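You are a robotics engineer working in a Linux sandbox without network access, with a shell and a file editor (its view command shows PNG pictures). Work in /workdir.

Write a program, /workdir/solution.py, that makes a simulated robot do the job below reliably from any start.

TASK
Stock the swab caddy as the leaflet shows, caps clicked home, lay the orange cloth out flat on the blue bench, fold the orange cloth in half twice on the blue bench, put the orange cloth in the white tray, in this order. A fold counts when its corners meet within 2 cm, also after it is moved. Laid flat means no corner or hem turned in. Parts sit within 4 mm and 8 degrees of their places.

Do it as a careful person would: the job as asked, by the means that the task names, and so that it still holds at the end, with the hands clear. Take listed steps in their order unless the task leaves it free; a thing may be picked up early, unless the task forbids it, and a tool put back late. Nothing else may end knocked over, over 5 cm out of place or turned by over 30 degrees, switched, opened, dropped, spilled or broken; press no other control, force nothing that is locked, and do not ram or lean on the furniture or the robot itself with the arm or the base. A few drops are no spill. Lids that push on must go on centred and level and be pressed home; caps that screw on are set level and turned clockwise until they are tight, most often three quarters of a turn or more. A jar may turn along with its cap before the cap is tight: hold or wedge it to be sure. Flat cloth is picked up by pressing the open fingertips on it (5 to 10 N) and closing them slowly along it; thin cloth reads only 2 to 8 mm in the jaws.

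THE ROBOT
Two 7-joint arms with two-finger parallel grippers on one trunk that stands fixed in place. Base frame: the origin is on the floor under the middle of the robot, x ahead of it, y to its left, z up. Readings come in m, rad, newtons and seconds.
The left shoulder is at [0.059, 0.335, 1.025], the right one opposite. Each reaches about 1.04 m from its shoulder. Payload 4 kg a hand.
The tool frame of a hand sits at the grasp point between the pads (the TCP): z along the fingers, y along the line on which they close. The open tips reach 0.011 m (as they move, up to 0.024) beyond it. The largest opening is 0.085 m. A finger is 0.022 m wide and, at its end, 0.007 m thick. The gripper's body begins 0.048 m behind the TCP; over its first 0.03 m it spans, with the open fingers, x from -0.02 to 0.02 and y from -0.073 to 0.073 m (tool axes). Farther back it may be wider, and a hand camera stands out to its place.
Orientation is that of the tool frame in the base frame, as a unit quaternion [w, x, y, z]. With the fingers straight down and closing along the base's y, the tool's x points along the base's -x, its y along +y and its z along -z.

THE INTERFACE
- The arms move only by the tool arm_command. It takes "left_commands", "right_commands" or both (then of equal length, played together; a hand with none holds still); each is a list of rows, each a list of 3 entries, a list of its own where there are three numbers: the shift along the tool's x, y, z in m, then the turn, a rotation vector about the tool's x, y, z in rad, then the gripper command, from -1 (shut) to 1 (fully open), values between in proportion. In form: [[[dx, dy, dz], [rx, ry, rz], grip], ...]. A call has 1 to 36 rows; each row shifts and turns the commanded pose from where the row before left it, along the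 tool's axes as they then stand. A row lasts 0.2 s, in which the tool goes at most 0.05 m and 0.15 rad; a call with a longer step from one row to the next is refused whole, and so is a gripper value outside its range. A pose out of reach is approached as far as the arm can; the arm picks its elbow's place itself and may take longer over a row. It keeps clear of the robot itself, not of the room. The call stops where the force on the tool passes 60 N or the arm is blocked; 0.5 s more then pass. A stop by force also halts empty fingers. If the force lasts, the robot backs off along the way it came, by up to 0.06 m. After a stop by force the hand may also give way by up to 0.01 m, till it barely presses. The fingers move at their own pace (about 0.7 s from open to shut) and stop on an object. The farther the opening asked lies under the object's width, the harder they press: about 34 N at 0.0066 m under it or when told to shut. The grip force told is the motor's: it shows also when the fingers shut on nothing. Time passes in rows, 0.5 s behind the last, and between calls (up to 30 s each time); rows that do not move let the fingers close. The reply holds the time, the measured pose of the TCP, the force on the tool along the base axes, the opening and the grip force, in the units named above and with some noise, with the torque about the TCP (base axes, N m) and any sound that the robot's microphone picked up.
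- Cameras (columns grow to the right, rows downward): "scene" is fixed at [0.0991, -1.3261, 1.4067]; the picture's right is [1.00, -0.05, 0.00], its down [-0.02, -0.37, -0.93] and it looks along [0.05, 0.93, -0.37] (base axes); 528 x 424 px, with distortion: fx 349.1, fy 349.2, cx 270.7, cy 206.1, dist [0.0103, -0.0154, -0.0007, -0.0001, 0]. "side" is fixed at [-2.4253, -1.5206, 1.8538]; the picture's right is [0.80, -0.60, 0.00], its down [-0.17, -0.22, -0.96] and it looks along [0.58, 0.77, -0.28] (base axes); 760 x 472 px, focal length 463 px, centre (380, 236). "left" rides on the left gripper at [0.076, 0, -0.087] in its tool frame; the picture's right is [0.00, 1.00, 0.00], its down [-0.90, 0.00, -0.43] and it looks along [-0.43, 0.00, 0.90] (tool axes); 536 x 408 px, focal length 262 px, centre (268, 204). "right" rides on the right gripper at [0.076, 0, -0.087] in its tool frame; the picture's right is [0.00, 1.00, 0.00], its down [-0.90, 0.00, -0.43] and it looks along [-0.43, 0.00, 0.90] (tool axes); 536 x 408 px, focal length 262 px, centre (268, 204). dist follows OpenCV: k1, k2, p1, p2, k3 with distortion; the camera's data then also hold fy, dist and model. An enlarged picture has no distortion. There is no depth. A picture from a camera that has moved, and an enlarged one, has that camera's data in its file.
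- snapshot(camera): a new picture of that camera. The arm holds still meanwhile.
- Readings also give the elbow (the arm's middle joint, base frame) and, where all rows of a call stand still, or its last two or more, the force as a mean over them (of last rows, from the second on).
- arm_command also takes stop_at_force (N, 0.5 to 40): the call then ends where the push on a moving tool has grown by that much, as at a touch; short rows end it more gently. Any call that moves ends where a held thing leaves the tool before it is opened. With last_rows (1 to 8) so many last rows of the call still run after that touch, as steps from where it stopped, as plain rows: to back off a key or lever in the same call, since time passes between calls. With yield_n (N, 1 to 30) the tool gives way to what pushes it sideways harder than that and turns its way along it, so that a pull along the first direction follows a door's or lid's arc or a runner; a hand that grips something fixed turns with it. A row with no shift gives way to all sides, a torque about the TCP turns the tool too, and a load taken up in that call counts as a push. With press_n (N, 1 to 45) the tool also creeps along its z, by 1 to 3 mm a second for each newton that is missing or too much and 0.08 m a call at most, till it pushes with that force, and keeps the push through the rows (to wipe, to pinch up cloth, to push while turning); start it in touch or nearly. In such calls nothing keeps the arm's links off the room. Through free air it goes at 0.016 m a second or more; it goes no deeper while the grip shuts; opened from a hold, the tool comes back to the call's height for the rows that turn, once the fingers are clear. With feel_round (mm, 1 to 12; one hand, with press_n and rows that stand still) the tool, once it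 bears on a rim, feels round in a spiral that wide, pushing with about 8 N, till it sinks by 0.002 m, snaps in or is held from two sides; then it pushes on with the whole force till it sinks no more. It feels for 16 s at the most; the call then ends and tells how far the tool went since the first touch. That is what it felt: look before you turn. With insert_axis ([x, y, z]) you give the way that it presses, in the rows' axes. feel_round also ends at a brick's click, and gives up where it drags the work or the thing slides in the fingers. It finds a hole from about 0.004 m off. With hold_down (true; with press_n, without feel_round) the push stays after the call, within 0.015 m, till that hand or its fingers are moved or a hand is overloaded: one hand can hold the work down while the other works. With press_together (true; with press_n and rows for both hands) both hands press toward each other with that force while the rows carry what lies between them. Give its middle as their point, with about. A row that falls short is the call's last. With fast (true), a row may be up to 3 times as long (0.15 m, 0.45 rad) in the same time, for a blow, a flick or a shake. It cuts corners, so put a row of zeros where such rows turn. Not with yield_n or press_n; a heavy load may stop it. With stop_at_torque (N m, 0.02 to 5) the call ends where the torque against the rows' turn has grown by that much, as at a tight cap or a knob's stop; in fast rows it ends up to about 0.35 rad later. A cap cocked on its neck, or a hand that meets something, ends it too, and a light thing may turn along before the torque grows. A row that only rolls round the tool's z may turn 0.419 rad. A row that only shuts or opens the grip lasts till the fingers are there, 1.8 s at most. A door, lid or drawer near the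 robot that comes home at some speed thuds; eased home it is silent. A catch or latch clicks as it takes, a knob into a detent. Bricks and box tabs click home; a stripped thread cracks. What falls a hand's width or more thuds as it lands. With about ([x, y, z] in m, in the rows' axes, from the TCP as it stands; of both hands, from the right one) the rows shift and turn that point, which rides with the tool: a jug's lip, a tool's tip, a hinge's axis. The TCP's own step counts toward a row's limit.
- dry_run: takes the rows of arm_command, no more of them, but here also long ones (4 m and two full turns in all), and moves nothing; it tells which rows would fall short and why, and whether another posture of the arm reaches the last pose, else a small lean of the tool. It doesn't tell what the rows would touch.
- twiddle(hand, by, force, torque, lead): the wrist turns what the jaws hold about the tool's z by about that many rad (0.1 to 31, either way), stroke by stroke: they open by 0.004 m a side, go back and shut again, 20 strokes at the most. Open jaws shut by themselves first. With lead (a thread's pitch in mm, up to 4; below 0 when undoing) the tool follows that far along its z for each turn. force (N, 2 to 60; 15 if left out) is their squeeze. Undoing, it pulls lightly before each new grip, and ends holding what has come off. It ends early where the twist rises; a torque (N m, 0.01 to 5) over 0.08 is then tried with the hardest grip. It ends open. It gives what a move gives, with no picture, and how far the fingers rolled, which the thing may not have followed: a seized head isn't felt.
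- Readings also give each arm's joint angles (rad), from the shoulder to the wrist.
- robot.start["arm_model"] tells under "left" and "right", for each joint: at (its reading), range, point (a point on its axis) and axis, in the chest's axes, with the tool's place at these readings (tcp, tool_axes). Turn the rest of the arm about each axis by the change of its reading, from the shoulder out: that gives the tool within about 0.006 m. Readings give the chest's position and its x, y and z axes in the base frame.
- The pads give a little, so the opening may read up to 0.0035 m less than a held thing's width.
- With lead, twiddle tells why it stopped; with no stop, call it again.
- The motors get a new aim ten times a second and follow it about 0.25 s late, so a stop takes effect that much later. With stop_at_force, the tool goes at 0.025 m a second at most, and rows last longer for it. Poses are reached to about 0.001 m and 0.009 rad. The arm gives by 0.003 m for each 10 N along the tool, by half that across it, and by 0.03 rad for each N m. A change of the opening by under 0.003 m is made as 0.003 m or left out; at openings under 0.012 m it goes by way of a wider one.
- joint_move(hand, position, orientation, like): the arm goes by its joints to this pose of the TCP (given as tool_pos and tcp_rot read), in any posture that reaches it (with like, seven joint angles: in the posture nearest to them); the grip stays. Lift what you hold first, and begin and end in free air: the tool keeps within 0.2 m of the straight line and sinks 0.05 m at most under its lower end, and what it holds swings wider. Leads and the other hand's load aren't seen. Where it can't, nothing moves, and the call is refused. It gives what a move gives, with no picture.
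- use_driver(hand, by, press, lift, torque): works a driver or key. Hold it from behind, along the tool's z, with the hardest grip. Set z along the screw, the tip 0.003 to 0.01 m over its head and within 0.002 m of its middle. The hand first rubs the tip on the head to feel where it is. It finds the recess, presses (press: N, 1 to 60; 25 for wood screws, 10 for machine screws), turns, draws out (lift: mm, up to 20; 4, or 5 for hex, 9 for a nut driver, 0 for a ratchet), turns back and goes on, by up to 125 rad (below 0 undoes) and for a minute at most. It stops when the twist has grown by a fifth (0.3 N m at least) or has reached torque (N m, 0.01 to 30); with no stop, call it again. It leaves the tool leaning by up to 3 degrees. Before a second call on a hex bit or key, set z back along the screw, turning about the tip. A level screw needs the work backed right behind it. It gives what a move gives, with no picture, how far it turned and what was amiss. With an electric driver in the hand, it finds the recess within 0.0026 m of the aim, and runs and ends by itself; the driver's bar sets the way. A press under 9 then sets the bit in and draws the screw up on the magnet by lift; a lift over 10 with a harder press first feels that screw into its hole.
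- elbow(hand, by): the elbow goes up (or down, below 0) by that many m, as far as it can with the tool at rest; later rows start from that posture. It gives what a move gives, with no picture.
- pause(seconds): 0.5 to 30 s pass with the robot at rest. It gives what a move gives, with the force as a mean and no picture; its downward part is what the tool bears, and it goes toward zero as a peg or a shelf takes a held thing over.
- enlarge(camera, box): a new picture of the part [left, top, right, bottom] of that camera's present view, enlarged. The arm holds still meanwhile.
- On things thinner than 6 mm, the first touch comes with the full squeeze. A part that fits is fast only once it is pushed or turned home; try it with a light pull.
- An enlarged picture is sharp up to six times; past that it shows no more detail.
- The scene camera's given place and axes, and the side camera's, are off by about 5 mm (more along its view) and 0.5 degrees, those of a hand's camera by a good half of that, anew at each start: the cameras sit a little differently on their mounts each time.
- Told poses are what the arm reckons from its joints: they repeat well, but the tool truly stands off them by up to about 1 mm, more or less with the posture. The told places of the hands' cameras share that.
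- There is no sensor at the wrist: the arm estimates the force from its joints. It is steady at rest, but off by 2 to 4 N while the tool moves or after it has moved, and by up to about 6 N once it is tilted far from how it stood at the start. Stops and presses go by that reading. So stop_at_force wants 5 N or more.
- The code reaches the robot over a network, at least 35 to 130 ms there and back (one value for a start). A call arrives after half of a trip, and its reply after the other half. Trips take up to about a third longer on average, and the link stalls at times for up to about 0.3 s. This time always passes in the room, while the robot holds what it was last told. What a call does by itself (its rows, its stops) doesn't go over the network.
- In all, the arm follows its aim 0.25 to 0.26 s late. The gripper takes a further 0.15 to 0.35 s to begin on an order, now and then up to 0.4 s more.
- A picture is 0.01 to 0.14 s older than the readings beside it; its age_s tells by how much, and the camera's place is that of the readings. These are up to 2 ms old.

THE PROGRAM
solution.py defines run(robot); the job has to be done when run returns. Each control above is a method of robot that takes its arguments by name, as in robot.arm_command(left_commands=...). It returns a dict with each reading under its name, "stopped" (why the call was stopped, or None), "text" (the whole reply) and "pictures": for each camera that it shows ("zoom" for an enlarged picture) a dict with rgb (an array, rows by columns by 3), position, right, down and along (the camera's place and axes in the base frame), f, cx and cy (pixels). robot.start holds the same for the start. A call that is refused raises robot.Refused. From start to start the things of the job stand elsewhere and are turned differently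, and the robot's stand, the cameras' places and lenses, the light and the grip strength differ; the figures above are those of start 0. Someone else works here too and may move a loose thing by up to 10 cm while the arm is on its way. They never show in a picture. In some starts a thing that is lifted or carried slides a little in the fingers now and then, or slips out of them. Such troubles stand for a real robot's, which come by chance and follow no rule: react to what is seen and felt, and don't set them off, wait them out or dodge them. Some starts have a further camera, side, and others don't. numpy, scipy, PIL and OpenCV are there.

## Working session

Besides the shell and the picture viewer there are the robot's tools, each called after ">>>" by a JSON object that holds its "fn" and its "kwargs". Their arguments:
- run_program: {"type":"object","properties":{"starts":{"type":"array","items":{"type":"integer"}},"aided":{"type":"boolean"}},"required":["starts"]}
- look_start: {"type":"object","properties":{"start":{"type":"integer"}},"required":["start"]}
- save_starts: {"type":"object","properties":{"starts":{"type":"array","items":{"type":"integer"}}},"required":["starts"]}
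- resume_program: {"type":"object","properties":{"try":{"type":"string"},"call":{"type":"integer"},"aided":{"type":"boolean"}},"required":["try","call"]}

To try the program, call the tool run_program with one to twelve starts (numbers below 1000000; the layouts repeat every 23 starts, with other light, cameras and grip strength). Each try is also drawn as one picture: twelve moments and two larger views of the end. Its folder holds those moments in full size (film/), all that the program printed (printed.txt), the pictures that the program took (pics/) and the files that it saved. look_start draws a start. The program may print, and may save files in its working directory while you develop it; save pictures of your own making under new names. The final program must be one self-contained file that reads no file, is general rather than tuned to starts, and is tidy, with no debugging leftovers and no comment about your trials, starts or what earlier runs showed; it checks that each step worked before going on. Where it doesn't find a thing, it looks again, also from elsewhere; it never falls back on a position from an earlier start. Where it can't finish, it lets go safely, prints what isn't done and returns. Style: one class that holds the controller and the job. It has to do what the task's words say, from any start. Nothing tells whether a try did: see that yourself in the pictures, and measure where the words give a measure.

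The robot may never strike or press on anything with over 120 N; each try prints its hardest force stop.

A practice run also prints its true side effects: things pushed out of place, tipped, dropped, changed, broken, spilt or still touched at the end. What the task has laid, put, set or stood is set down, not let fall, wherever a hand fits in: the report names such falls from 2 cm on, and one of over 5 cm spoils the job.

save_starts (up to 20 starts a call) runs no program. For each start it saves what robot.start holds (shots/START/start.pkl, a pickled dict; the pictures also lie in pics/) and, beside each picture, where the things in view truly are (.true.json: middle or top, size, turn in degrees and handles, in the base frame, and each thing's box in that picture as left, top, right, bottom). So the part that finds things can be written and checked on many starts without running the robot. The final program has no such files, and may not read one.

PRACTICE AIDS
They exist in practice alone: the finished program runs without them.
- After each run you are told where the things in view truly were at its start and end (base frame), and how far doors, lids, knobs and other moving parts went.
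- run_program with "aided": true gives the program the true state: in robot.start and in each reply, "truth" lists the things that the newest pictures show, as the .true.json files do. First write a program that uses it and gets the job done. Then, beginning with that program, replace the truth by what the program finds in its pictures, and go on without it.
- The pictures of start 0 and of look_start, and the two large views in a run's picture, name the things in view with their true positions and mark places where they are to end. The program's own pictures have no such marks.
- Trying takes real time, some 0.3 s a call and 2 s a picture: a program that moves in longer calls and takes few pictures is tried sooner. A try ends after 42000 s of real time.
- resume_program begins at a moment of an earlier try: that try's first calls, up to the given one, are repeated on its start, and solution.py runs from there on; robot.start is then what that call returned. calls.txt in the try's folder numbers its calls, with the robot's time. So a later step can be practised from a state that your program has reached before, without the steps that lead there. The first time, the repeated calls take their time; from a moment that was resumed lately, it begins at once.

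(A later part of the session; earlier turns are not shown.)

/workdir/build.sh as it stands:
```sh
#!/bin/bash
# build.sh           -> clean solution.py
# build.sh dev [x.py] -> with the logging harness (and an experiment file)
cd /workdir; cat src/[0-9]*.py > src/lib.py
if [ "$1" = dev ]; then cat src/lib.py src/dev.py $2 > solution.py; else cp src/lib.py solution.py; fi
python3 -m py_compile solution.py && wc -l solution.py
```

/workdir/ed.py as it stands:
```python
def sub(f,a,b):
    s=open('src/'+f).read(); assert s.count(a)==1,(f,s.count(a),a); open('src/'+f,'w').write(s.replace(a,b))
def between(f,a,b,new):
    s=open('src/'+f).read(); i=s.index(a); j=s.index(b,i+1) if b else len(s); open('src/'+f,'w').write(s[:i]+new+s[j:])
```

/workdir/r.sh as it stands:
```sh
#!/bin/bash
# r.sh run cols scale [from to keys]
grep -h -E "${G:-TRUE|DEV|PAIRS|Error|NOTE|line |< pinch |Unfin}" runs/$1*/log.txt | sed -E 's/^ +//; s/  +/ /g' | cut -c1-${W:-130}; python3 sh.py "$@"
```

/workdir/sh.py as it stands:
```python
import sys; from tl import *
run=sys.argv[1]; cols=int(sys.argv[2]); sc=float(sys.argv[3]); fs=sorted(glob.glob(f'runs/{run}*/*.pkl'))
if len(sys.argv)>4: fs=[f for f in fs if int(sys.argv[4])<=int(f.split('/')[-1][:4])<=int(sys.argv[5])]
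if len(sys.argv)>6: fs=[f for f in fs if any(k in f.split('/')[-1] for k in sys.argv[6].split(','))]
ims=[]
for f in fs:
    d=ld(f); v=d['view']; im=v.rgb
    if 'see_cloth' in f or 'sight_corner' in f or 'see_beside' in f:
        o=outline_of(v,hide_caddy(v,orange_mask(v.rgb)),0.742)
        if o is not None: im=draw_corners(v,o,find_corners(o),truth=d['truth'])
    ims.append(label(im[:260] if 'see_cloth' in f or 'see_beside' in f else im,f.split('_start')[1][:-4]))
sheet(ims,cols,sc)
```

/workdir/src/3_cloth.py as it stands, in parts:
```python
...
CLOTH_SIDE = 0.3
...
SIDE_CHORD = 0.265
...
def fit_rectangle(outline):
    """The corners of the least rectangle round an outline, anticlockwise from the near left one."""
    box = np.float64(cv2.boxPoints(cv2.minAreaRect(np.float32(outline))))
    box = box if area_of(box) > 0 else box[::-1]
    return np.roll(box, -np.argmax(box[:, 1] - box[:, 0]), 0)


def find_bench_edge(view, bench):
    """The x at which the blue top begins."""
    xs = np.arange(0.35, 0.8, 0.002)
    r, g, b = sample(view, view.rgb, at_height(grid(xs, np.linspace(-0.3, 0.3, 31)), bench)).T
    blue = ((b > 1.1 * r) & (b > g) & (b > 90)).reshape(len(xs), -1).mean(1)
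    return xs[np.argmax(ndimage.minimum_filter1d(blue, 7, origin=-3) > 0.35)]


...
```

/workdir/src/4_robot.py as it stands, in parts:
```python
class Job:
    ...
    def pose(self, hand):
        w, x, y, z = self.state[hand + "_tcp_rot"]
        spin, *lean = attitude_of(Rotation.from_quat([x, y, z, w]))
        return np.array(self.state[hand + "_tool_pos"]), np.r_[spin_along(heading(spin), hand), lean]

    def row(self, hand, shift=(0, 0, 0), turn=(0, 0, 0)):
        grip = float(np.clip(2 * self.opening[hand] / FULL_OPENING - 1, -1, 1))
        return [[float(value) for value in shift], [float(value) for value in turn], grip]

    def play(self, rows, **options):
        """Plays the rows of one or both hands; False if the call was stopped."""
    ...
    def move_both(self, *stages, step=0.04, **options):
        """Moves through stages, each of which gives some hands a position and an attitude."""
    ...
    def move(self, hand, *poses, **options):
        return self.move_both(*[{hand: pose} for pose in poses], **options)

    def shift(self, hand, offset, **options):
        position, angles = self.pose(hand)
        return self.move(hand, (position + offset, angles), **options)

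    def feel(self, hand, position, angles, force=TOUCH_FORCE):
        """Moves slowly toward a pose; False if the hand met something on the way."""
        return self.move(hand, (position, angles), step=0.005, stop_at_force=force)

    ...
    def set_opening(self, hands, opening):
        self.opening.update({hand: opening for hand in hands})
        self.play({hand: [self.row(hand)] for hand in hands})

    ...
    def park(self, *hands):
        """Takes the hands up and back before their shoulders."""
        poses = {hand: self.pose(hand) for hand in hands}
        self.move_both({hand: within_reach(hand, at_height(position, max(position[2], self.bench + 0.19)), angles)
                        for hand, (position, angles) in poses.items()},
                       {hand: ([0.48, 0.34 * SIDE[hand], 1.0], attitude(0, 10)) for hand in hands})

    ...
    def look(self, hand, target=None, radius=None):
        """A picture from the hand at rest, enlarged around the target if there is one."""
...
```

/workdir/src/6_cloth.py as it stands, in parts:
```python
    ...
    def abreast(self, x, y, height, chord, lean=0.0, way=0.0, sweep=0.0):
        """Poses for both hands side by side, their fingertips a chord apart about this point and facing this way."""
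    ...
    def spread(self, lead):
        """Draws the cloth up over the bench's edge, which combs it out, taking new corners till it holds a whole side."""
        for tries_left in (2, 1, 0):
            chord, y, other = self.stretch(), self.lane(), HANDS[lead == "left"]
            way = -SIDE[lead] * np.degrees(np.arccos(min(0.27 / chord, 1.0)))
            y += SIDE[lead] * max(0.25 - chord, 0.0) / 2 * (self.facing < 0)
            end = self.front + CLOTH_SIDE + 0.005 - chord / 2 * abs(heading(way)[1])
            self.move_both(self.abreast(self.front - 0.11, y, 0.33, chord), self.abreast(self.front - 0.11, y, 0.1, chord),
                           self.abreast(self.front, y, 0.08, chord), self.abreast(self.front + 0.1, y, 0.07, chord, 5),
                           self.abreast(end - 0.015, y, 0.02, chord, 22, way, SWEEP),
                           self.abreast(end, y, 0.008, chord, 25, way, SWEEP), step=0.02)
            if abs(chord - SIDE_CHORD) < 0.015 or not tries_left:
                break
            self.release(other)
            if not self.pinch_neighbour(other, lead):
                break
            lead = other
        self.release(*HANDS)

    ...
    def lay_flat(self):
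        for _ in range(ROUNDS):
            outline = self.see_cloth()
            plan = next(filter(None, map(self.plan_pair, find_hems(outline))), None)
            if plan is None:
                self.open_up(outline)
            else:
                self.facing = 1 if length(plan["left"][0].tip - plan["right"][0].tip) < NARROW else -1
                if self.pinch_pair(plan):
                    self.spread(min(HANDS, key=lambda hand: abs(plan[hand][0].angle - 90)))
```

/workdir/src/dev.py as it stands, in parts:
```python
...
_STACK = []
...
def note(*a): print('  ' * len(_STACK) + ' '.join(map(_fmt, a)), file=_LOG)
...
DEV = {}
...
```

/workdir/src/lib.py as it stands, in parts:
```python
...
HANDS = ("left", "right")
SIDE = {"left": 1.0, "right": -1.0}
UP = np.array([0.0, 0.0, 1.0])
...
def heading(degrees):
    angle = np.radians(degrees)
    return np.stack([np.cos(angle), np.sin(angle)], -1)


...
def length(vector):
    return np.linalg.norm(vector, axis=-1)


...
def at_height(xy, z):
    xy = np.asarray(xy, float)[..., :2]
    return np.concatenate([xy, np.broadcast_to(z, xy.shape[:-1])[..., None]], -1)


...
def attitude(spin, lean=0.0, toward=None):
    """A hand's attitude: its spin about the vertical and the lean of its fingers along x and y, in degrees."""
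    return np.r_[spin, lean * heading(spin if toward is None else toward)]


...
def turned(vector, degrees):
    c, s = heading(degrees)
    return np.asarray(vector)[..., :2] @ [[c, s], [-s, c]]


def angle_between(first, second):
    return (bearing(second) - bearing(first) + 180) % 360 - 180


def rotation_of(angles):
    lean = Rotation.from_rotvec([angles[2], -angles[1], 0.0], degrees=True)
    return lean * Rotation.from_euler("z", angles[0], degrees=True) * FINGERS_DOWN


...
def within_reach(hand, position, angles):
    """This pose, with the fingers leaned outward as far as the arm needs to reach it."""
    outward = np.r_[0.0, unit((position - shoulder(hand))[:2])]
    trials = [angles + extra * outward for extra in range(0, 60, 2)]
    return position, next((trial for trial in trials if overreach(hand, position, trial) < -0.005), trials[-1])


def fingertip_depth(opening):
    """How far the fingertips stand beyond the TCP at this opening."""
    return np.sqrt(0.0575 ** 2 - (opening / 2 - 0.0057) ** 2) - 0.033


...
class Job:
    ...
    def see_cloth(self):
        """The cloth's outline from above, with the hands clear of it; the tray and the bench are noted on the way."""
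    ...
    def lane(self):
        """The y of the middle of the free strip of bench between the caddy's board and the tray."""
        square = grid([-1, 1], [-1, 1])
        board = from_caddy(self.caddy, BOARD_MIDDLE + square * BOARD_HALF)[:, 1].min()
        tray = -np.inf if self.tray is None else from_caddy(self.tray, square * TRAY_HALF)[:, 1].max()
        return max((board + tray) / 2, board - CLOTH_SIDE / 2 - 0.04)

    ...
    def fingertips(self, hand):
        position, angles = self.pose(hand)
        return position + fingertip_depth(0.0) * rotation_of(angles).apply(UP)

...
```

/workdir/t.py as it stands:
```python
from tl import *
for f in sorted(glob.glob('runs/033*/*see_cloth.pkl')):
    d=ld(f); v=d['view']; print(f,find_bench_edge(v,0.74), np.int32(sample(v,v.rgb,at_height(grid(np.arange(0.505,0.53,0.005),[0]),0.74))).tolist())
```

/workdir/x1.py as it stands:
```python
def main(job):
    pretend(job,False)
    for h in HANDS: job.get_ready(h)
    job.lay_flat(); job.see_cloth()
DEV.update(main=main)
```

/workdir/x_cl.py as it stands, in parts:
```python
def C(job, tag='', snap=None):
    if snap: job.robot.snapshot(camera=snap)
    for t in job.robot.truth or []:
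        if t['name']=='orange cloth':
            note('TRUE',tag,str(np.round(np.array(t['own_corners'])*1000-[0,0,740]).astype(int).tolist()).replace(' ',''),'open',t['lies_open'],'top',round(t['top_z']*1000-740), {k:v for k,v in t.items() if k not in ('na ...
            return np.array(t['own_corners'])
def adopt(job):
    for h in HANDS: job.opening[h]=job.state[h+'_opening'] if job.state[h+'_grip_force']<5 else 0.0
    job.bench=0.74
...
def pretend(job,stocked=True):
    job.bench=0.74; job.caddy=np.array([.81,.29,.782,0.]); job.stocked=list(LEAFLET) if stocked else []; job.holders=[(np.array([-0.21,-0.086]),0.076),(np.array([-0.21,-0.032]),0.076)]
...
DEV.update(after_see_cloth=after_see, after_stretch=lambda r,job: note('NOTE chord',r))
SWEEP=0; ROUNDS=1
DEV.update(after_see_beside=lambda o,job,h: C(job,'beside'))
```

View /workdir/v/m.png

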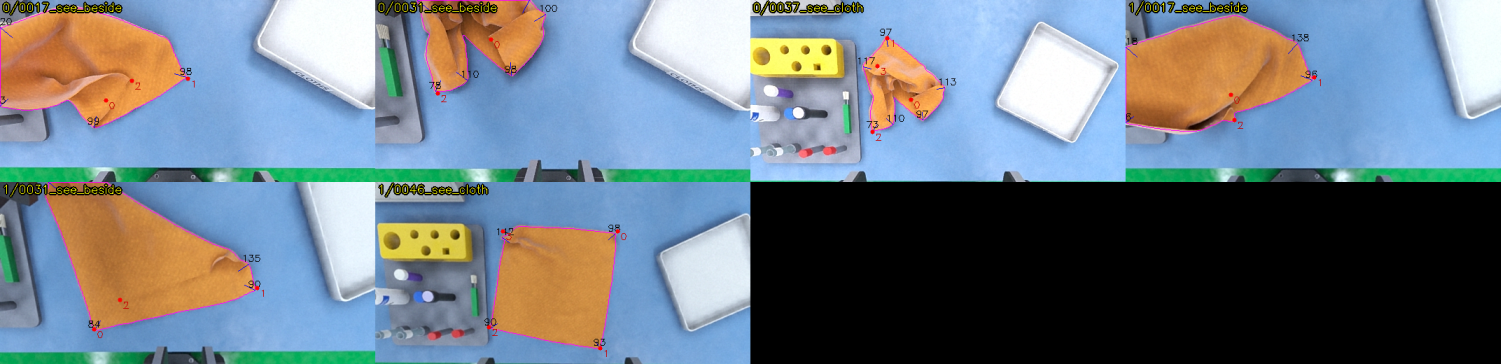

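```bash
cd /workdir && grep -E "^ *#(2[0-9]) t" runs/039_start0/log.txt | sed -E 's/^ +//' | cut -c1-250; echo;  grep -E "^ *#(2[3-9]|3[0-9]|4[0-2]) t" runs/039_start1/log.txt | sed -E 's/^ +//' | cut -c1-150
```

```text
#21 t64.7 r [0.6184, 0.0229, 0.7665] F[-1.0, 0.2, 1.6] op 0.0364  
#22 t69.9 r [0.6201, 0.0237, 0.7661] F[0.4, 0.8, 7.5] op 0.0020 press_n=7  
#23 t74.0 l [0.5596, 0.1141, 1.0949] F[1.0, 1.4, 0.6] op 0.0016 r [0.56, -0.1176, 1.0891] F[-0.3, 0.1, -0.2] op 0.0020  
#24 t77.8 l [0.5603, 0.1674, 1.0943] F[-0.5, -2.8, -0.2] op 0.0016 r [0.5596, -0.1688, 1.0918] F[-1.0, 2.0, 0.2] op 0.0020 stop_at_force=5 STOP stopped in row 16 (left hand): the force on the tool changed by as muc 
#25 t85.7 l [0.6811, 0.1483, 0.8129] F[-0.8, 1.0, 1.4] op 0.0016 r [0.6197, -0.1494, 0.8138] F[0.1, -0.5, 0.3] op 0.0020  
#26 t87.8 l [0.8056, 0.1388, 0.771] F[0.8, -0.7, 3.1] op 0.0016 r [0.6477, -0.1329, 0.7701] F[-0.8, 0.7, 1.2] op 0.0020  
#27 t89.0 r [0.6478, -0.1329, 0.771] F[-1.1, 0.1, 1.7] op 0.0248  
#28 t90.5 r [0.6468, -0.1324, 0.8302] F[0.6, 0.9, 0.0] op 0.0248  
#29 t94.3 r [0.5807, -0.072, 0.959] F[0.3, -0.7, 0.9] op 0.0252  

#23 t74.5 l [0.5583, 0.086, 1.0947] F[1.1, 0.2, -1.1] op 0.0020 r [0.5563, -0.1353, 1.092] F[1.5, -0.9, 1.0] op 0.0016  
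#24 t78.5 l [0.5573, 0.1421, 1.0954] F[0.9, -2.3, 1.1] op 0.0020 r [0.5573, -0.1902, 1.0941] F[2.1, 1.7, 1.3] op 0.0016 stop_at_force=5 STOP stopped i
#25 t86.3 l [0.7, 0.1242, 0.807] F[0.2, 0.1, 0.2] op 0.0020 r [0.622, -0.169, 0.8077] F[1.4, 0.6, 2.3] op 0.0016  
#26 t88.1 l [0.8053, 0.1159, 0.7701] F[0.3, 1.3, -0.7] op 0.0020 r [0.6523, -0.156, 0.7698] F[0.5, 0.9, 3.3] op 0.0016  
#27 t89.3 r [0.6518, -0.157, 0.7702] F[-0.1, 0.3, 4.0] op 0.0248  
#28 t90.9 r [0.6514, -0.1566, 0.8293] F[0.3, -0.7, 0.5] op 0.0245  
#29 t93.8 r [0.5779, -0.0943, 0.9591] F[1.2, -1.9, 1.9] op 0.0245  
#32 t97.7 r [0.559, 0.0645, 0.8456] F[-0.1, -0.1, 1.8] op 0.0364  
#35 t100.5 r [0.557, 0.0663, 0.7661] F[-0.8, -2.3, 2.4] op 0.0364  
#36 t104.1 r [0.5586, 0.0658, 0.7644] F[2.7, -0.1, 7.2] op 0.0016 press_n=7  
#37 t108.8 l [0.5587, 0.0996, 1.0944] F[1.0, 0.2, 0.0] op 0.0020 r [0.5579, -0.1496, 1.0905] F[0.2, 0.1, 2.7] op 0.0016  
#38 t110.8 l [0.5581, 0.1151, 1.0948] F[0.4, -2.4, -0.2] op 0.0020 r [0.5584, -0.1656, 1.0926] F[0.9, 1.3, -0.4] op 0.0016 stop_at_force=5 STOP stoppe
#39 t118.7 l [0.6781, 0.1073, 0.812] F[0.7, 0.7, 0.0] op 0.0020 r [0.68, -0.159, 0.8118] F[0.1, -1.6, 0.0] op 0.0016  
#40 t120.7 l [0.802, 0.1083, 0.77] F[0.8, 0.9, 3.0] op 0.0020 r [0.8037, -0.1584, 0.7697] F[0.3, 0.3, 2.1] op 0.0016  
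#41 t121.9 l [0.8018, 0.1084, 0.7708] F[0.4, 1.3, 3.6] op 0.0252 r [0.8034, -0.1597, 0.7695] F[-1.3, 0.6, 1.5] op 0.0248  
#42 t123.4 l [0.8017, 0.1095, 0.8283] F[0.6, 1.6, -1.2] op 0.0248 r [0.8042, -0.1605, 0.8292] F[1.0, -2.1, 0.5] op 0.0248  
```

View /workdir/runs/039_start0/film.png

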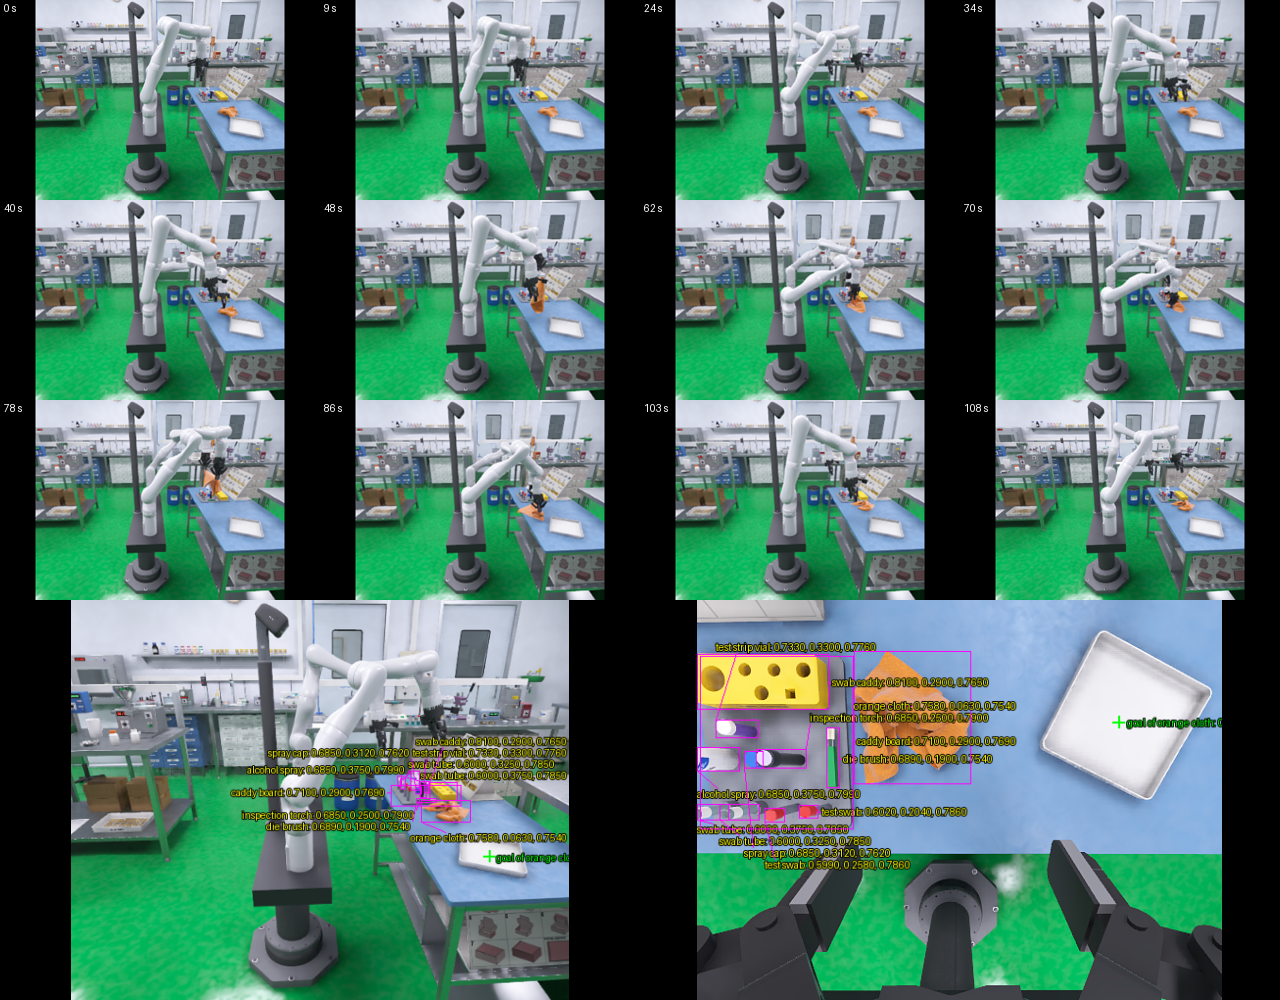

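```bash
cd /workdir && python3 - <<'E'
from ed import *
sub('3_cloth.py','''    return xs[np.argmax(ndimage.minimum_filter1d(blue, 7, origin=-3) > 0.35)]
''','''    return xs[np.argmax(np.cumsum(0.3 - blue))] + 0.01


def is_flat(outline):
    """Whether the outline is the cloth's whole square, with no corner or hem turned in."""
    box = fit_rectangle(outline)
    border = np.linspace(box, np.roll(box, -1, 0), 12).reshape(-1, 2)
    return (np.abs(length(box - np.roll(box, -1, 0)) - CLOTH_SIDE).max() < 0.012
            and length(border[:, None] - outline).min(1).max() < 0.016)
''')
between('6_cloth.py','            end = self.front + CLOTH_SIDE','            if abs(chord - SIDE','''            end = self.front + CLOTH_SIDE + 0.005 - chord / 2 * abs(heading(way)[1])
            self.move_both(self.abreast(self.front - 0.12, y, 0.33, chord), self.abreast(self.front - 0.12, y, 0.1, chord),
                           self.abreast(self.front, y, 0.08, chord), self.abreast(self.front + 0.1, y, 0.07, chord, 5),
                           self.abreast(end - 0.015, y, 0.02, chord, 24, way, SWEEP),
                           self.abreast(end, y, 0.008, chord - (0.008 if abs(chord - SIDE_CHORD) < 0.015 else 0.025), 27, way, SWEEP), step=0.02)
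''')
sub('6_cloth.py','''            plan = next(filter(''','''            if is_flat(outline):
                return outline
            plan = next(filter(''')
E
sed -i 's/ROUNDS=1/ROUNDS=3/' x_cl.py; ./build.sh dev "x_cl.py x1.py"; python3 t.py | cut -c1-60
```

```text
1367 solution.py
runs/033_start0/0032_see_cloth.pkl 0.5180000000000001 [[6, 1
runs/033_start1/0032_see_cloth.pkl 0.5160000000000001 [[19, 
runs/033_start12/0032_see_cloth.pkl 0.5200000000000001 [[2, 
runs/033_start14/0032_see_cloth.pkl 0.5180000000000001 [[8, 
runs/033_start18/0032_see_cloth.pkl 0.5180000000000001 [[2, 
runs/033_start7/0032_see_cloth.pkl 0.5180000000000001 [[11, 
```

>>> {"fn": "run_program", "kwargs": {"starts": [1,0,7,3], "aided": true}}

```text
start 1: the program ran to its end; ended at 255 s after 102 calls; force stops 0; side effects: none; picture: runs/040_start1/film.png
truly, at the start (base frame, m): alcohol spray middle [0.685, 0.375, 0.799], turned -90.0 degrees; swab tube middle [0.6, 0.375, 0.785], turned -90.0 degrees; swab tube middle [0.6, 0.325, 0.785], turned -90.0 degrees; inspection torch middle [0.685, 0.25, 0.79], turned -90.0 degrees; die brush middle [0.689, 0.19, 0.754], turned -90.0 degrees; test strip vial middle [0.733, 0.33, 0.776], turned -90.0 degrees; spray cap middle [0.685, 0.312, 0.762], turned -90.0 degrees; test swab middle [0.6, 0.257, 0.786], turned -90.0 degrees; test swab middle [0.603, 0.204, 0.786], turned -90.0 degrees; orange cloth middle [0.745, -0.082, 0.76], its own corners [[0.823, -0.037, 0.741], [0.801, -0.12, 0.741], [0.777, -0.111, 0.785], [0.708, 0.019, 0.741]], 24% lying open; blue bench top [0.81, 0.05, 0.74], turned -90.0 degrees; white tray top [0.743, -0.4, 0.744], turned -65.0 degrees; caddy board middle [0.71, 0.29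, 0.769], turned -90.0 degrees; swab caddy middle [0.81, 0.29, 0.765], turned -90.0 degrees; cloth tray middle [0.743, -0.4, 0.752], turned -65.0 degrees
truly, at the end (base frame, m): alcohol spray middle [0.685, 0.375, 0.799], turned -90.0 degrees; swab tube middle [0.6, 0.375, 0.785], turned -90.0 degrees; swab tube middle [0.6, 0.325, 0.785], turned -90.0 degrees; inspection torch middle [0.685, 0.25, 0.79], turned -90.0 degrees; die brush middle [0.689, 0.19, 0.754], turned -90.0 degrees; test strip vial middle [0.733, 0.33, 0.776], turned -90.0 degrees; spray cap middle [0.685, 0.312, 0.762], turned -90.0 degrees; test swab middle [0.601, 0.257, 0.786], turned -90.0 degrees; test swab middle [0.603, 0.204, 0.786], turned -90.0 degrees; orange cloth middle [0.7, -0.03, 0.742], its own corners [[0.802, -0.157, 0.764], [0.559, -0.173, 0.741], [0.56, 0.119, 0.741], [0.808, 0.1, 0.768]], 90% lying open; blue bench top [0.81, 0.05, 0.74], turned -90.0 degrees; white tray top [0.743, -0.4, 0.744], turned -65.0 degrees; caddy board middle [0.71, 0.29, 0.769], turned -90.0 degrees; swab caddy middle [0.81, 0.29, 0.765], turned -90.0 degrees
truly, parts that move: pink mailer front wall turns from 90 (shut) to 0 (open) degrees: 0 at the start, 0 to 0 on the way, 0 at the end

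start 0: the program crashed; ended at 259 s after 97 calls; force stops 0; side effects: cad cloth on the floor; picture: runs/040_start0/film.png
truly, at the start (base frame, m): alcohol spray middle [0.685, 0.375, 0.799], turned -90.0 degrees; swab tube middle [0.6, 0.375, 0.785], turned -90.0 degrees; swab tube middle [0.6, 0.325, 0.785], turned -90.0 degrees; inspection torch middle [0.685, 0.25, 0.79], turned -90.0 degrees; die brush middle [0.689, 0.19, 0.754], turned -90.0 degrees; test strip vial middle [0.733, 0.33, 0.776], turned -90.0 degrees; spray cap middle [0.685, 0.312, 0.762], turned -90.0 degrees; test swab middle [0.599, 0.258, 0.786], turned -90.0 degrees; test swab middle [0.602, 0.204, 0.786], turned -90.0 degrees; orange cloth middle [0.745, -0.081, 0.76], its own corners [[0.823, -0.037, 0.741], [0.801, -0.12, 0.741], [0.777, -0.109, 0.786], [0.709, 0.019, 0.741]], 24% lying open; blue bench top [0.81, 0.05, 0.74], turned -90.0 degrees; white tray top [0.756, -0.316, 0.744], turned -116.0 degrees; caddy board middle [0.71, 0.29, 0.769], turned -90.0 degrees; swab caddy middle [0.81, 0.29, 0.765], turned -90.0 degrees
truly, at the end (base frame, m): alcohol spray middle [0.704, 0.374, 0.799], turned -87.0 degrees; swab tube middle [0.622, 0.319, 0.785], turned -87.0 degrees; inspection torch middle [0.712, 0.249, 0.79], turned -87.0 degrees; die brush middle [0.717, 0.19, 0.754], turned -87.0 degrees; test strip vial middle [0.755, 0.332, 0.776], turned -87.0 degrees; spray cap middle [0.707, 0.311, 0.762], turned -87.0 degrees; test swab middle [0.628, 0.252, 0.786], turned -87.0 degrees; test swab middle [0.632, 0.2, 0.786], turned -79.0 degrees; orange cloth middle [0.516, 0.113, 0.016], its own corners [[0.402, 0.133, 0.005], [0.527, 0.167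, 0.001], [0.513, 0.115, 0.015], [0.564, 0.118, 0.029]], 21% lying open; blue bench top [0.81, 0.05, 0.74], turned -90.0 degrees; white tray top [0.756, -0.316, 0.744], turned -116.0 degrees; cloth tray middle [0.756, -0.316, 0.752], turned -116.0 degrees; pump leaflet middle [0.858, -0.206, 0.533], turned 0.0 degrees; caddy board middle [0.735, 0.291, 0.769], turned -87.0 degrees; pink mailer middle [0.785, 0.137, 0.501], turned -90.0 degrees; swab caddy middle [0.834, 0.296, 0.765], turned -87.0 degrees
truly, parts that move: pink mailer back wall turns from 90 (shut) to 0 (open) degrees: -0 at the start, -0 to -0 on the way, -0 at the end
Traceback (most recent call last):
  File "solution.py", line 1333, in run
    try: DEV.get('main', Job.run)(job)
         ~~~~~~~~~~~~~~~~~~~~~~~~^^^^^
  File "solution.py", line 1366, in main
    job.lay_flat(); job.see_cloth()
    ~~~~~~~~~~~~^^
  File "solution.py", line 1317, in g
    try: r = f(*a, **k)
             ~^^^^^^^^^
  File "solution.py", line 1264, in lay_flat
    self.spread(min(HANDS, key=lambda hand: abs(plan[hand][0].angle - 90)))
    ~~~~~~~~~~~^^^^^^^^^^^^^^^^^^^^^^^^^^^^^^^^^^^^^^^^^^^^^^^^^^^^^^^^^^^^
  File "solution.py", line 1317, in g
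    try: r = f(*a, **k)
             ~^^^^^^^^^
  File "solution.py", line 1202, in spread
    if not self.pinch_neighbour(other, lead):
           ~~~~~~~~~~~~~~~~~~~~^^^^^^^^^^^^^
  File "solution.py", line 1317, in g
    try: r = f(*a, **k)
             ~^^^^^^^^^
  File "solution.py", line 1223, in pinch_neighbour
    corners = [corner for corner in find_corners(self.see_beside(hand))
                                    ~~~~~~~~~~~~^^^^^^^^^^^^^^^^^^^^^^^
  File "solution.py", line 515, in find_corners
    ahead, behind = (unit(np.roll(outline, -steps, 0) - outline) for steps in (10, -10))
    ^^^^^^^^^^^^^
  File "solution.py", line 515, in <genexpr>
    ahead, behind = (unit(np.roll(outline, -steps, 0) - outline) for steps in (10, -10))
                          ~~~~~~~^^^^^^^^^^^^^^^^^^^^
numpy.exceptions.AxisError: axis 0 is out of bounds for array of dimension 0

start 7: the program ran to its end; ended at 244 s after 99 calls; force stops 0; side effects: none; picture: runs/040_start7/film.png
truly, at the start (base frame, m): alcohol spray middle [0.685, 0.375, 0.799], turned -90.0 degrees; swab tube middle [0.6, 0.375, 0.785], turned -90.0 degrees; swab tube middle [0.6, 0.325, 0.785], turned -90.0 degrees; inspection torch middle [0.685, 0.25, 0.79], turned -90.0 degrees; die brush middle [0.689, 0.19, 0.754], turned -90.0 degrees; test strip vial middle [0.733, 0.33, 0.776], turned -90.0 degrees; spray cap middle [0.685, 0.312, 0.762], turned -90.0 degrees; orange cloth middle [0.744, -0.082, 0.761], its own corners [[0.823, -0.037, 0.741], [0.801, -0.122, 0.741], [0.766, -0.117, 0.79], [0.71, 0.017, 0.744]], 22% lying open; blue bench top [0.81, 0.05, 0.74], turned -90.0 degrees; white tray top [0.764, -0.3, 0.744], turned -129.0 degrees; cloth tray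 middle [0.764, -0.3, 0.752], turned -129.0 degrees
truly, at the end (base frame, m): alcohol spray middle [0.685, 0.375, 0.799], turned -90.0 degrees; swab tube middle [0.6, 0.375, 0.785], turned -90.0 degrees; swab tube middle [0.6, 0.325, 0.785], turned -90.0 degrees; inspection torch middle [0.685, 0.25, 0.79], turned -90.0 degrees; die brush middle [0.689, 0.19, 0.754], turned -90.0 degrees; test strip vial middle [0.733, 0.33, 0.776], turned -90.0 degrees; spray cap middle [0.685, 0.312, 0.762], turned -90.0 degrees; test swab middle [0.601, 0.257, 0.786], turned -90.0 degrees; test swab middle [0.603, 0.204, 0.786], turned -90.0 degrees; orange cloth middle [0.705, 0.025, 0.743], its own corners [[0.567, -0.115, 0.741], [0.832, -0.077, 0.757], [0.762, 0.057, 0.742], [0.561, 0.09, 0.743]], 80% lying open; blue bench top [0.81, 0.05, 0.74], turned -90.0 degrees; white tray top [0.764, -0.3, 0.744], turned -129.0 degrees; caddy board middle [0.71, 0.29, 0.769], turned -90.0 degrees; swab caddy middle [0.81, 0.29, 0.765], turned -90.0 degrees

start 3: the program ran to its end; ended at 228 s after 91 calls; force stops 0; side effects: none; picture: runs/040_start3/film.png
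truly, at the start (base frame, m): alcohol spray middle [0.685, 0.375, 0.799], turned -90.0 degrees; inspection torch middle [0.685, 0.25, 0.79], turned -90.0 degrees; die brush middle [0.689, 0.19, 0.754], turned -90.0 degrees; test strip vial middle [0.733, 0.33, 0.776], turned -90.0 degrees; test swab middle [0.6, 0.257, 0.786], turned -90.0 degrees; test swab middle [0.603, 0.204, 0.786], turned -90.0 degrees; orange cloth middle [0.745, -0.082, 0.76], its own corners [[0.823, -0.037, 0.741], [0.801, -0.12, 0.741], [0.777, -0.111, 0.785], [0.708, 0.019, 0.741]], 24% lying open; blue bench top [0.81, 0.05, 0.74], turned -90.0 degrees; white tray top [0.7, -0.371, 0.744], turned -95.0 degrees; cloth tray middle [0.7, -0.371, 0.752], turned -95.0 degrees
truly, at the end (base frame, m): alcohol spray middle [0.685, 0.375, 0.799], turned -90.0 degrees; swab tube middle [0.6, 0.375, 0.785], turned -90.0 degrees; swab tube middle [0.6, 0.325, 0.785], turned -90.0 degrees; inspection torch middle [0.685, 0.25, 0.79], turned -90.0 degrees; die brush middle [0.689, 0.19, 0.754], turned -90.0 degrees; test strip vial middle [0.733, 0.33, 0.776], turned -90.0 degrees; spray cap middle [0.685, 0.312, 0.762], turned -90.0 degrees; test swab middle [0.6, 0.257, 0.786], turned -90.0 degrees; test swab middle [0.603, 0.204, 0.786], turned -90.0 degrees; orange cloth middle [0.721, -0.053, 0.743], its own corners [[0.835, 0.055, 0.775], [0.837, -0.133, 0.741], [0.572, -0.193, 0.741], [0.594, 0.103, 0.741]], 84% lying open; blue bench top [0.81, 0.05, 0.74], turned -90.0 degrees; white tray top [0.7, -0.371, 0.744], turned -95.0 degrees; caddy board middle [0.71, 0.29, 0.769], turned -90.0 degrees; swab caddy middle [0.81, 0.29, 0.765], turned -90.0 degrees
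truly, parts that move: pink mailer right outer wall turns from 90 (shut) to 0 (open) degrees: -0 at the start, -0 to -0 on the way, -0 at the end; pink mailer front wall turns from 90 (shut) to 0 (open) degrees: 0 at the start, 0 to 0 on the way, 0 at the end; pink mailer lid turns from 90 (shut) to 0 (open) degrees: -0 at the start, -0 to -0 on the way, -0 at the end; pink mailer right lid wing turns from 90 (shut) to 0 (open) degrees: 0 at the start, 0 to 0 on the way, 0 at the end
```

```bash
cd /workdir && G="TRUE seen|Error|NOTE|line |pinch.* False|Unfin|STOP [^s]" W=110 ./r.sh 040 5 0.6 18 999 see_cloth,see_beside | grep -v -E "823,-37|area 0.2[012]"
```

```text
NOTE chord 0.3157
< pinch False
< pinch_neighbour False
TRUE seen [[547,60,1],[609,-161,5],[580,22,9],[791,123,29]] open 0.52 top 30 
NOTE area 0.496 sides [263. 283. 263. 283.] gaps [ 7. 6. 170. 16.] front 0.518 lane -0.001
NOTE chord 0.2275
< pinch False
< pinch_neighbour False
TRUE seen [[838,134,9],[839,-83,2],[546,-89,1],[551,147,1]] open 0.87 top 17 
NOTE area 0.858 sides [267. 299. 267. 299.] gaps [ 7. 3. 11. 13.] front 0.518 lane -0.001
NOTE chord 0.4182
File "solution.py", line 1333, in run
File "solution.py", line 1366, in main
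File "solution.py", line 1317, in g
File "solution.py", line 1264, in lay_flat
File "solution.py", line 1317, in g
File "solution.py", line 1202, in spread
File "solution.py", line 1317, in g
File "solution.py", line 1223, in pinch_neighbour
File "solution.py", line 515, in find_corners
File "solution.py", line 515, in <genexpr>
numpy.exceptions.AxisError: axis 0 is out of bounds for array of dimension 0
NOTE chord 0.3051
NOTE chord 0.2615
TRUE seen [[813,-160,21],[546,-109,1],[611,26,1],[829,63,12]] open 0.7 top 27 
NOTE area 0.662 sides [261. 275. 261. 275.] gaps [42. 20. 2. 7.] front 0.516 lane -0.025
NOTE chord 0.1674
< pinch False
< pinch_neighbour False
TRUE seen [[568,-126,1],[810,-109,14],[758,31,2],[585,161,21]] open 0.79 top 28 
NOTE area 0.751 sides [295. 261. 295. 261.] gaps [13. 6. 13. 74.] front 0.516 lane -0.025
NOTE chord 0.2526
TRUE seen [[802,-157,24],[559,-173,1],[560,119,1],[808,100,28]] open 0.9 top 28 
NOTE area 0.841 sides [294. 265. 294. 265.] gaps [6. 8. 7. 6.] front 0.516 lane -0.025
NOTE chord 0.3066
< pinch False
< pinch_neighbour False
TRUE seen [[554,20,1],[626,-167,3],[590,-18,11],[790,97,29]] open 0.51 top 33 
NOTE area 0.478 sides [245. 277. 245. 277.] gaps [ 8. 4. 155. 20.] front 0.520 lane -0.025
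< pinch False
< pinch_pair False
TRUE seen [[545,27,1],[620,-160,6],[577,-14,3],[782,97,28]] open 0.52 top 34 
NOTE area 0.481 sides [249. 276. 249. 276.] gaps [ 8. 7. 158. 20.] front 0.520 lane -0.025
NOTE chord 0.202
< pinch False
< pinch_neighbour False
TRUE seen [[835,55,35],[837,-133,1],[572,-193,1],[594,103,1]] open 0.84 top 35 
NOTE area 0.802 sides [294. 269. 294. 269.] gaps [10. 5. 32. 17.] front 0.520 lane -0.025
NOTE area 0.192 sides [179. 152. 179. 152.] gaps [31. 48. 15. 32.] front 0.520 lane 0.008
NOTE chord 0.3051
NOTE chord 0.2418
< pinch False
< pinch_neighbour False
TRUE seen [[835,-120,14],[549,-98,1],[607,164,1],[855,94,25]] open 0.8 top 32 
NOTE area 0.737 sides [261. 290. 261. 290.] gaps [26. 5. 13. 35.] front 0.520 lane 0.009
< pinch False
< pinch_pair False
TRUE seen [[835,-120,14],[549,-98,1],[609,164,1],[856,96,25]] open 0.81 top 31 
NOTE area 0.744 sides [264. 290. 264. 290.] gaps [28. 5. 13. 36.] front 0.520 lane 0.009
NOTE chord 0.1921
< pinch False
< pinch_neighbour False
TRUE seen [[567,-115,1],[832,-77,17],[762,57,2],[561,90,3]] open 0.8 top 35 
NOTE area 0.738 sides [246. 290. 246. 290.] gaps [ 4. 6. 28. 48.] front 0.520 lane 0.009
```

View /workdir/v/m.png

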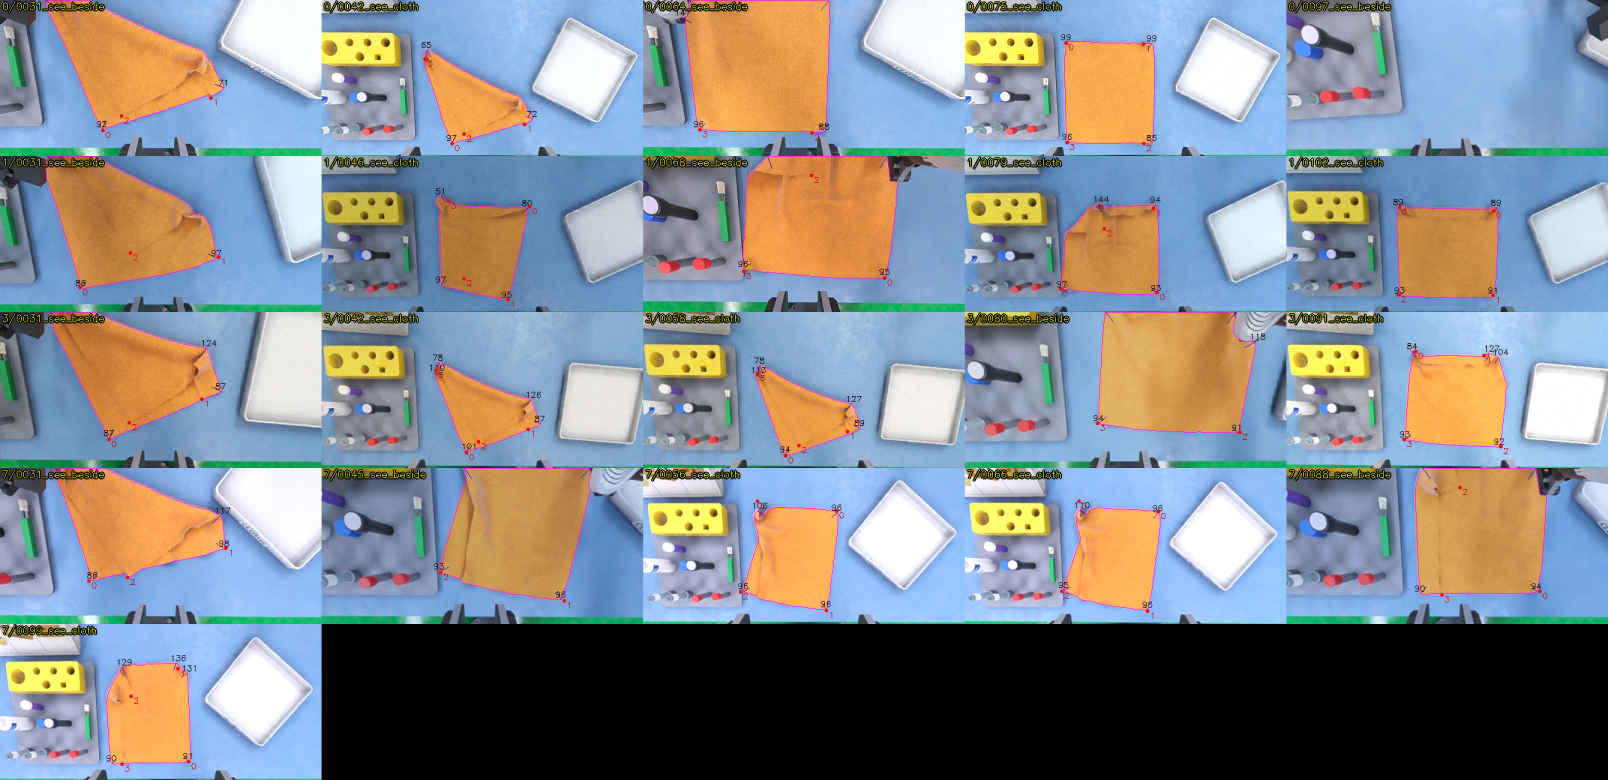

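```bash
cd /workdir; for s in 0 1 3 7; do echo S$s; grep -E "> pinch |< sight_corner|press_n|< pinch " runs/040_start$s/log.txt | sed -E 's/^ +//; s/index=[0-9]+ //; s/  +/ /g' | awk '/^> pinch/{l=$0;next} /^< pinch/{if($3=="False")print substr(l,1,330);next} {l=l" | "$0}'; done; grep -E "^ *#(8[5-9]|9[0-5]) t" runs/040_start0/log.txt | sed -E 's/^ +//' | cut -c1-220
```

```text
S0
> pinch right {tip=[0.5539 0.052 ] inward=[ 0.9128 -0.4084] angle=91.67} [65.8964 0. 0. ] | < sight_corner {tip=[0.5505 0.0527] inward=[ 0.9143 -0.405 ] angle=92.38} | #36 t111.9 r [0.5625, 0.0492, 0.7653] F[-0.1, -0.6, 8.1] op 0.0000 press_n=7 
> pinch right {tip=[0.5526 0.1481] inward=[ 0.6826 -0.7308] angle=96.32} [43.0477 0. 0. ] | < sight_corner {tip=[0.553 0.1499] inward=[ 0.6773 -0.7357] angle=95.75} | #69 t188.1 r [0.5785, 0.0197, 0.9076] F[0.1, 0.6, 1.5] op 0.0000 press_n=7 
S1
> pinch left {tip=[ 0.5709 -0.1263] inward=[0.7163 0.6978] angle=94.9} [-45.7508 0. -0. ] | < sight_corner {tip=[ 0.5705 -0.1267] inward=[0.7223 0.6915] angle=94.45} | #73 t187.4 l [0.5885, -0.0073, 0.9071] F[1.2, 0.0, 0.6] op 0.0000 press_n=7 
S3
> pinch right {tip=[0.5613 0.0119] inward=[ 0.9206 -0.3905] angle=86.69} [67.0127 0. 0. ] | < sight_corner {tip=[0.5589 0.0144] inward=[ 0.9311 -0.3649] angle=89.56} | #36 t103.4 r [0.5693, 0.0113, 0.7655] F[3.3, -3.2, 7.1] op 0.0000 press_n=7 
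> pinch right {tip=[ 0.6417 -0.2037] inward=[0.3803 0.9249] angle=86.82} [157.647 -0. 0. ] | < sight_corner {tip=[ 0.6346 -0.2025] inward=[0.3788 0.9255] angle=87.37} | #54 t140.2 r [0.6396, -0.1924, 0.7666] F[2.5, 1.4, 6.6] op 0.0000 press_n=7 
> pinch left {tip=[ 0.5718 -0.1875] inward=[0.7189 0.6951] angle=90.67} [-45.9678 6.9506 -7.1895] | < sight_corner {tip=[ 0.5729 -0.1898] inward=[0.7251 0.6886] angle=90.62} | #85 t215.2 l [0.5879, -0.051, 0.9295] F[1.0, 0.4, 0.9] op 0.0355 press_n=7 
S7
> pinch left {tip=[ 0.5493 -0.0892] inward=[0.8085 0.5884] angle=96.24} [-53.9532 0. -0. ] | < sight_corner {tip=[ 0.5498 -0.0928] inward=[0.8093 0.5874] angle=95.89} | #50 t140.7 l [0.5786, -0.0055, 0.8829] F[0.8, 0.5, 0.3] op 0.0000 press_n=7 
> pinch left {tip=[0.6098 0.1533] inward=[ 0.4117 -0.9113] angle=96.02} [-155.6896 27.3399 12.3504] | < sight_corner {tip=[0.6056 0.161 ] inward=[ 0.4142 -0.9102] angle=93.48} | #62 t165.4 l [0.6118, 0.152, 0.7665] F[-1.0, 0.0, 6.7] op 0.0000 press_n=7 
> pinch left {tip=[ 0.5677 -0.1085] inward=[0.706 0.7083] angle=93.94} [-44.9068 0. -0. ] | < sight_corner {tip=[ 0.5679 -0.1097] inward=[0.6994 0.7147] angle=93.71} | #93 t233.4 l [0.5906, 0.018, 0.895] F[2.2, -0.5, 0.1] op 0.0000 press_n=7 
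#86 t222.5 r [0.5422, -0.1016, 0.7664] F[-0.5, 0.0, 1.8] op 0.0356  
#87 t230.6 r [0.5437, -0.0996, 0.7661] F[0.4, 0.6, 8.5] op 0.0012 press_n=7  
#88 t231.4 r [0.5423, -0.101, 0.768] F[-0.3, 0.6, -0.2] op 0.0012  
#89 t234.8 l [0.5659, 0.1185, 1.0609] F[-0.6, 1.1, -0.9] op 0.0020 r [0.5638, -0.1134, 1.061] F[-0.5, -1.0, -0.3] op 0.0000 STOP stopped in row 14 (right hand): the held thing left the tool; the comm 
#90 t241.2 l [0.5683, 0.2193, 1.0926] F[-0.2, -0.6, 0.1] op 0.0020 r [0.5682, -0.2208, 1.0932] F[0.7, 0.3, 1.1] op 0.0000 stop_at_force=5  
#91 t249.1 l [0.5785, 0.1854, 0.8195] F[-1.4, -0.1, 1.1] op 0.0020 r [0.6657, -0.1916, 0.8183] F[-0.5, -1.4, 0.0] op 0.0000  
#92 t251.7 l [0.5047, 0.116, 0.7694] F[-3.0, 1.7, 0.8] op 0.0020 r [0.8054, -0.1361, 0.7677] F[0.4, -1.1, -0.7] op 0.0000  
#93 t253.2 l [0.5047, 0.1159, 0.7697] F[-2.6, 1.7, 2.0] op 0.0248  
#94 t254.9 l [0.5049, 0.1159, 0.8297] F[-1.3, 1.0, -0.7] op 0.0248  
#95 t257.6 l [0.5887, 0.0689, 0.96] F[0.2, 0.0, 0.4] op 0.0248  
```

```bash
cd /workdir && cat >> x_cl.py <<'E'
def slide(job,hand,spot,goal,turn,spin=0,press=4):
    job.opening[hand]=0.085; a=attitude(spin-turn/2); z=job.bench+fingertip_depth(0.085)
    job.move(hand,within_reach(hand,at_height(spot,z+0.12),a),(at_height(spot,z+0.03),a)); job.move(hand,(at_height(spot,z+0.005),a),step=0.012)
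    job.play({hand:[job.row(hand)]*3},press_n=press); z=job.pose(hand)[0][2]; note('NOTE slide z',z-job.bench)
    job.move(hand,(at_height(goal,z),attitude(spin+turn/2)),step=0.012,press_n=press); job.shift(hand,0.05*UP,step=0.02)
def present(job,o,over=0.022):
    b=fit_rectangle(o); mid=(b[0]+b[1])/2; turn=angle_between(b[0]-b[1],[0,1]); spot=mid+turned(np.array([0.11,0]),-turn)
    note('NOTE present',mid,turn); slide(job,'right',spot,[job.front-over+0.11,job.lane()],turn)
def face_pose(h,x,y,z,lean=55,back=0.0,yaw=0):
    a=attitude(SIDE[h]*(90-yaw),lean,-SIDE[h]*yaw); R=rotation_of(a)
    return np.array([x,y,0.74+z])-(fingertip_depth(0)+back)*R.apply(UP),a
def face_grasp(job,ys,x,lean=55,yaw=0):
    job.opening.update(left=0.045,right=0.045)
    job.move_both({h:face_pose(h,x,ys[h]+0.05*SIDE[h],0.1,lean,0.04,yaw) for h in HANDS},{h:face_pose(h,x,ys[h],0.001,lean,0.05,yaw) for h in HANDS})
    _STACK.append('pre'); job.look('left'); _STACK.pop()
    job.move_both({h:face_pose(h,x,ys[h],0.001,lean,0,yaw) for h in HANDS},step=0.012)
    job.set_opening(HANDS,0.0); note('NOTE faces',[job.state[h+'_opening'] for h in HANDS],[job.state[h+'_force'] for h in HANDS],[job.fingertips(h) for h in HANDS]); C(job,'gripped','right')
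E
cat > x1.py <<'E'
def main(job):
    pretend(job,False); adopt(job)
    o=job.see_cloth(); present(job,o); o=job.see_cloth(); b=fit_rectangle(o); note('NOTE box',b)
    job.park(*HANDS); h='right'; job.opening[h]=0
    job.move(h,face_pose(h,0.49,-0.3,0.1),face_pose(h,0.48,-0.3,-0.015)); job.feel(h,*face_pose(h,0.54,-0.3,-0.015)); note('NOTE edge',job.fingertips(h),job.state[h+'_force'])
    job.move(h,face_pose(h,0.46,-0.3,-0.015),face_pose(h,0.46,-0.3,0.1))
    face_grasp(job,{'left':b[0,1]-0.014,'right':b[1,1]+0.014},job.front-0.014)
DEV.update(main=main,first=46)
E
./build.sh dev "x_cl.py x1.py"
```

```text
1387 solution.py
```

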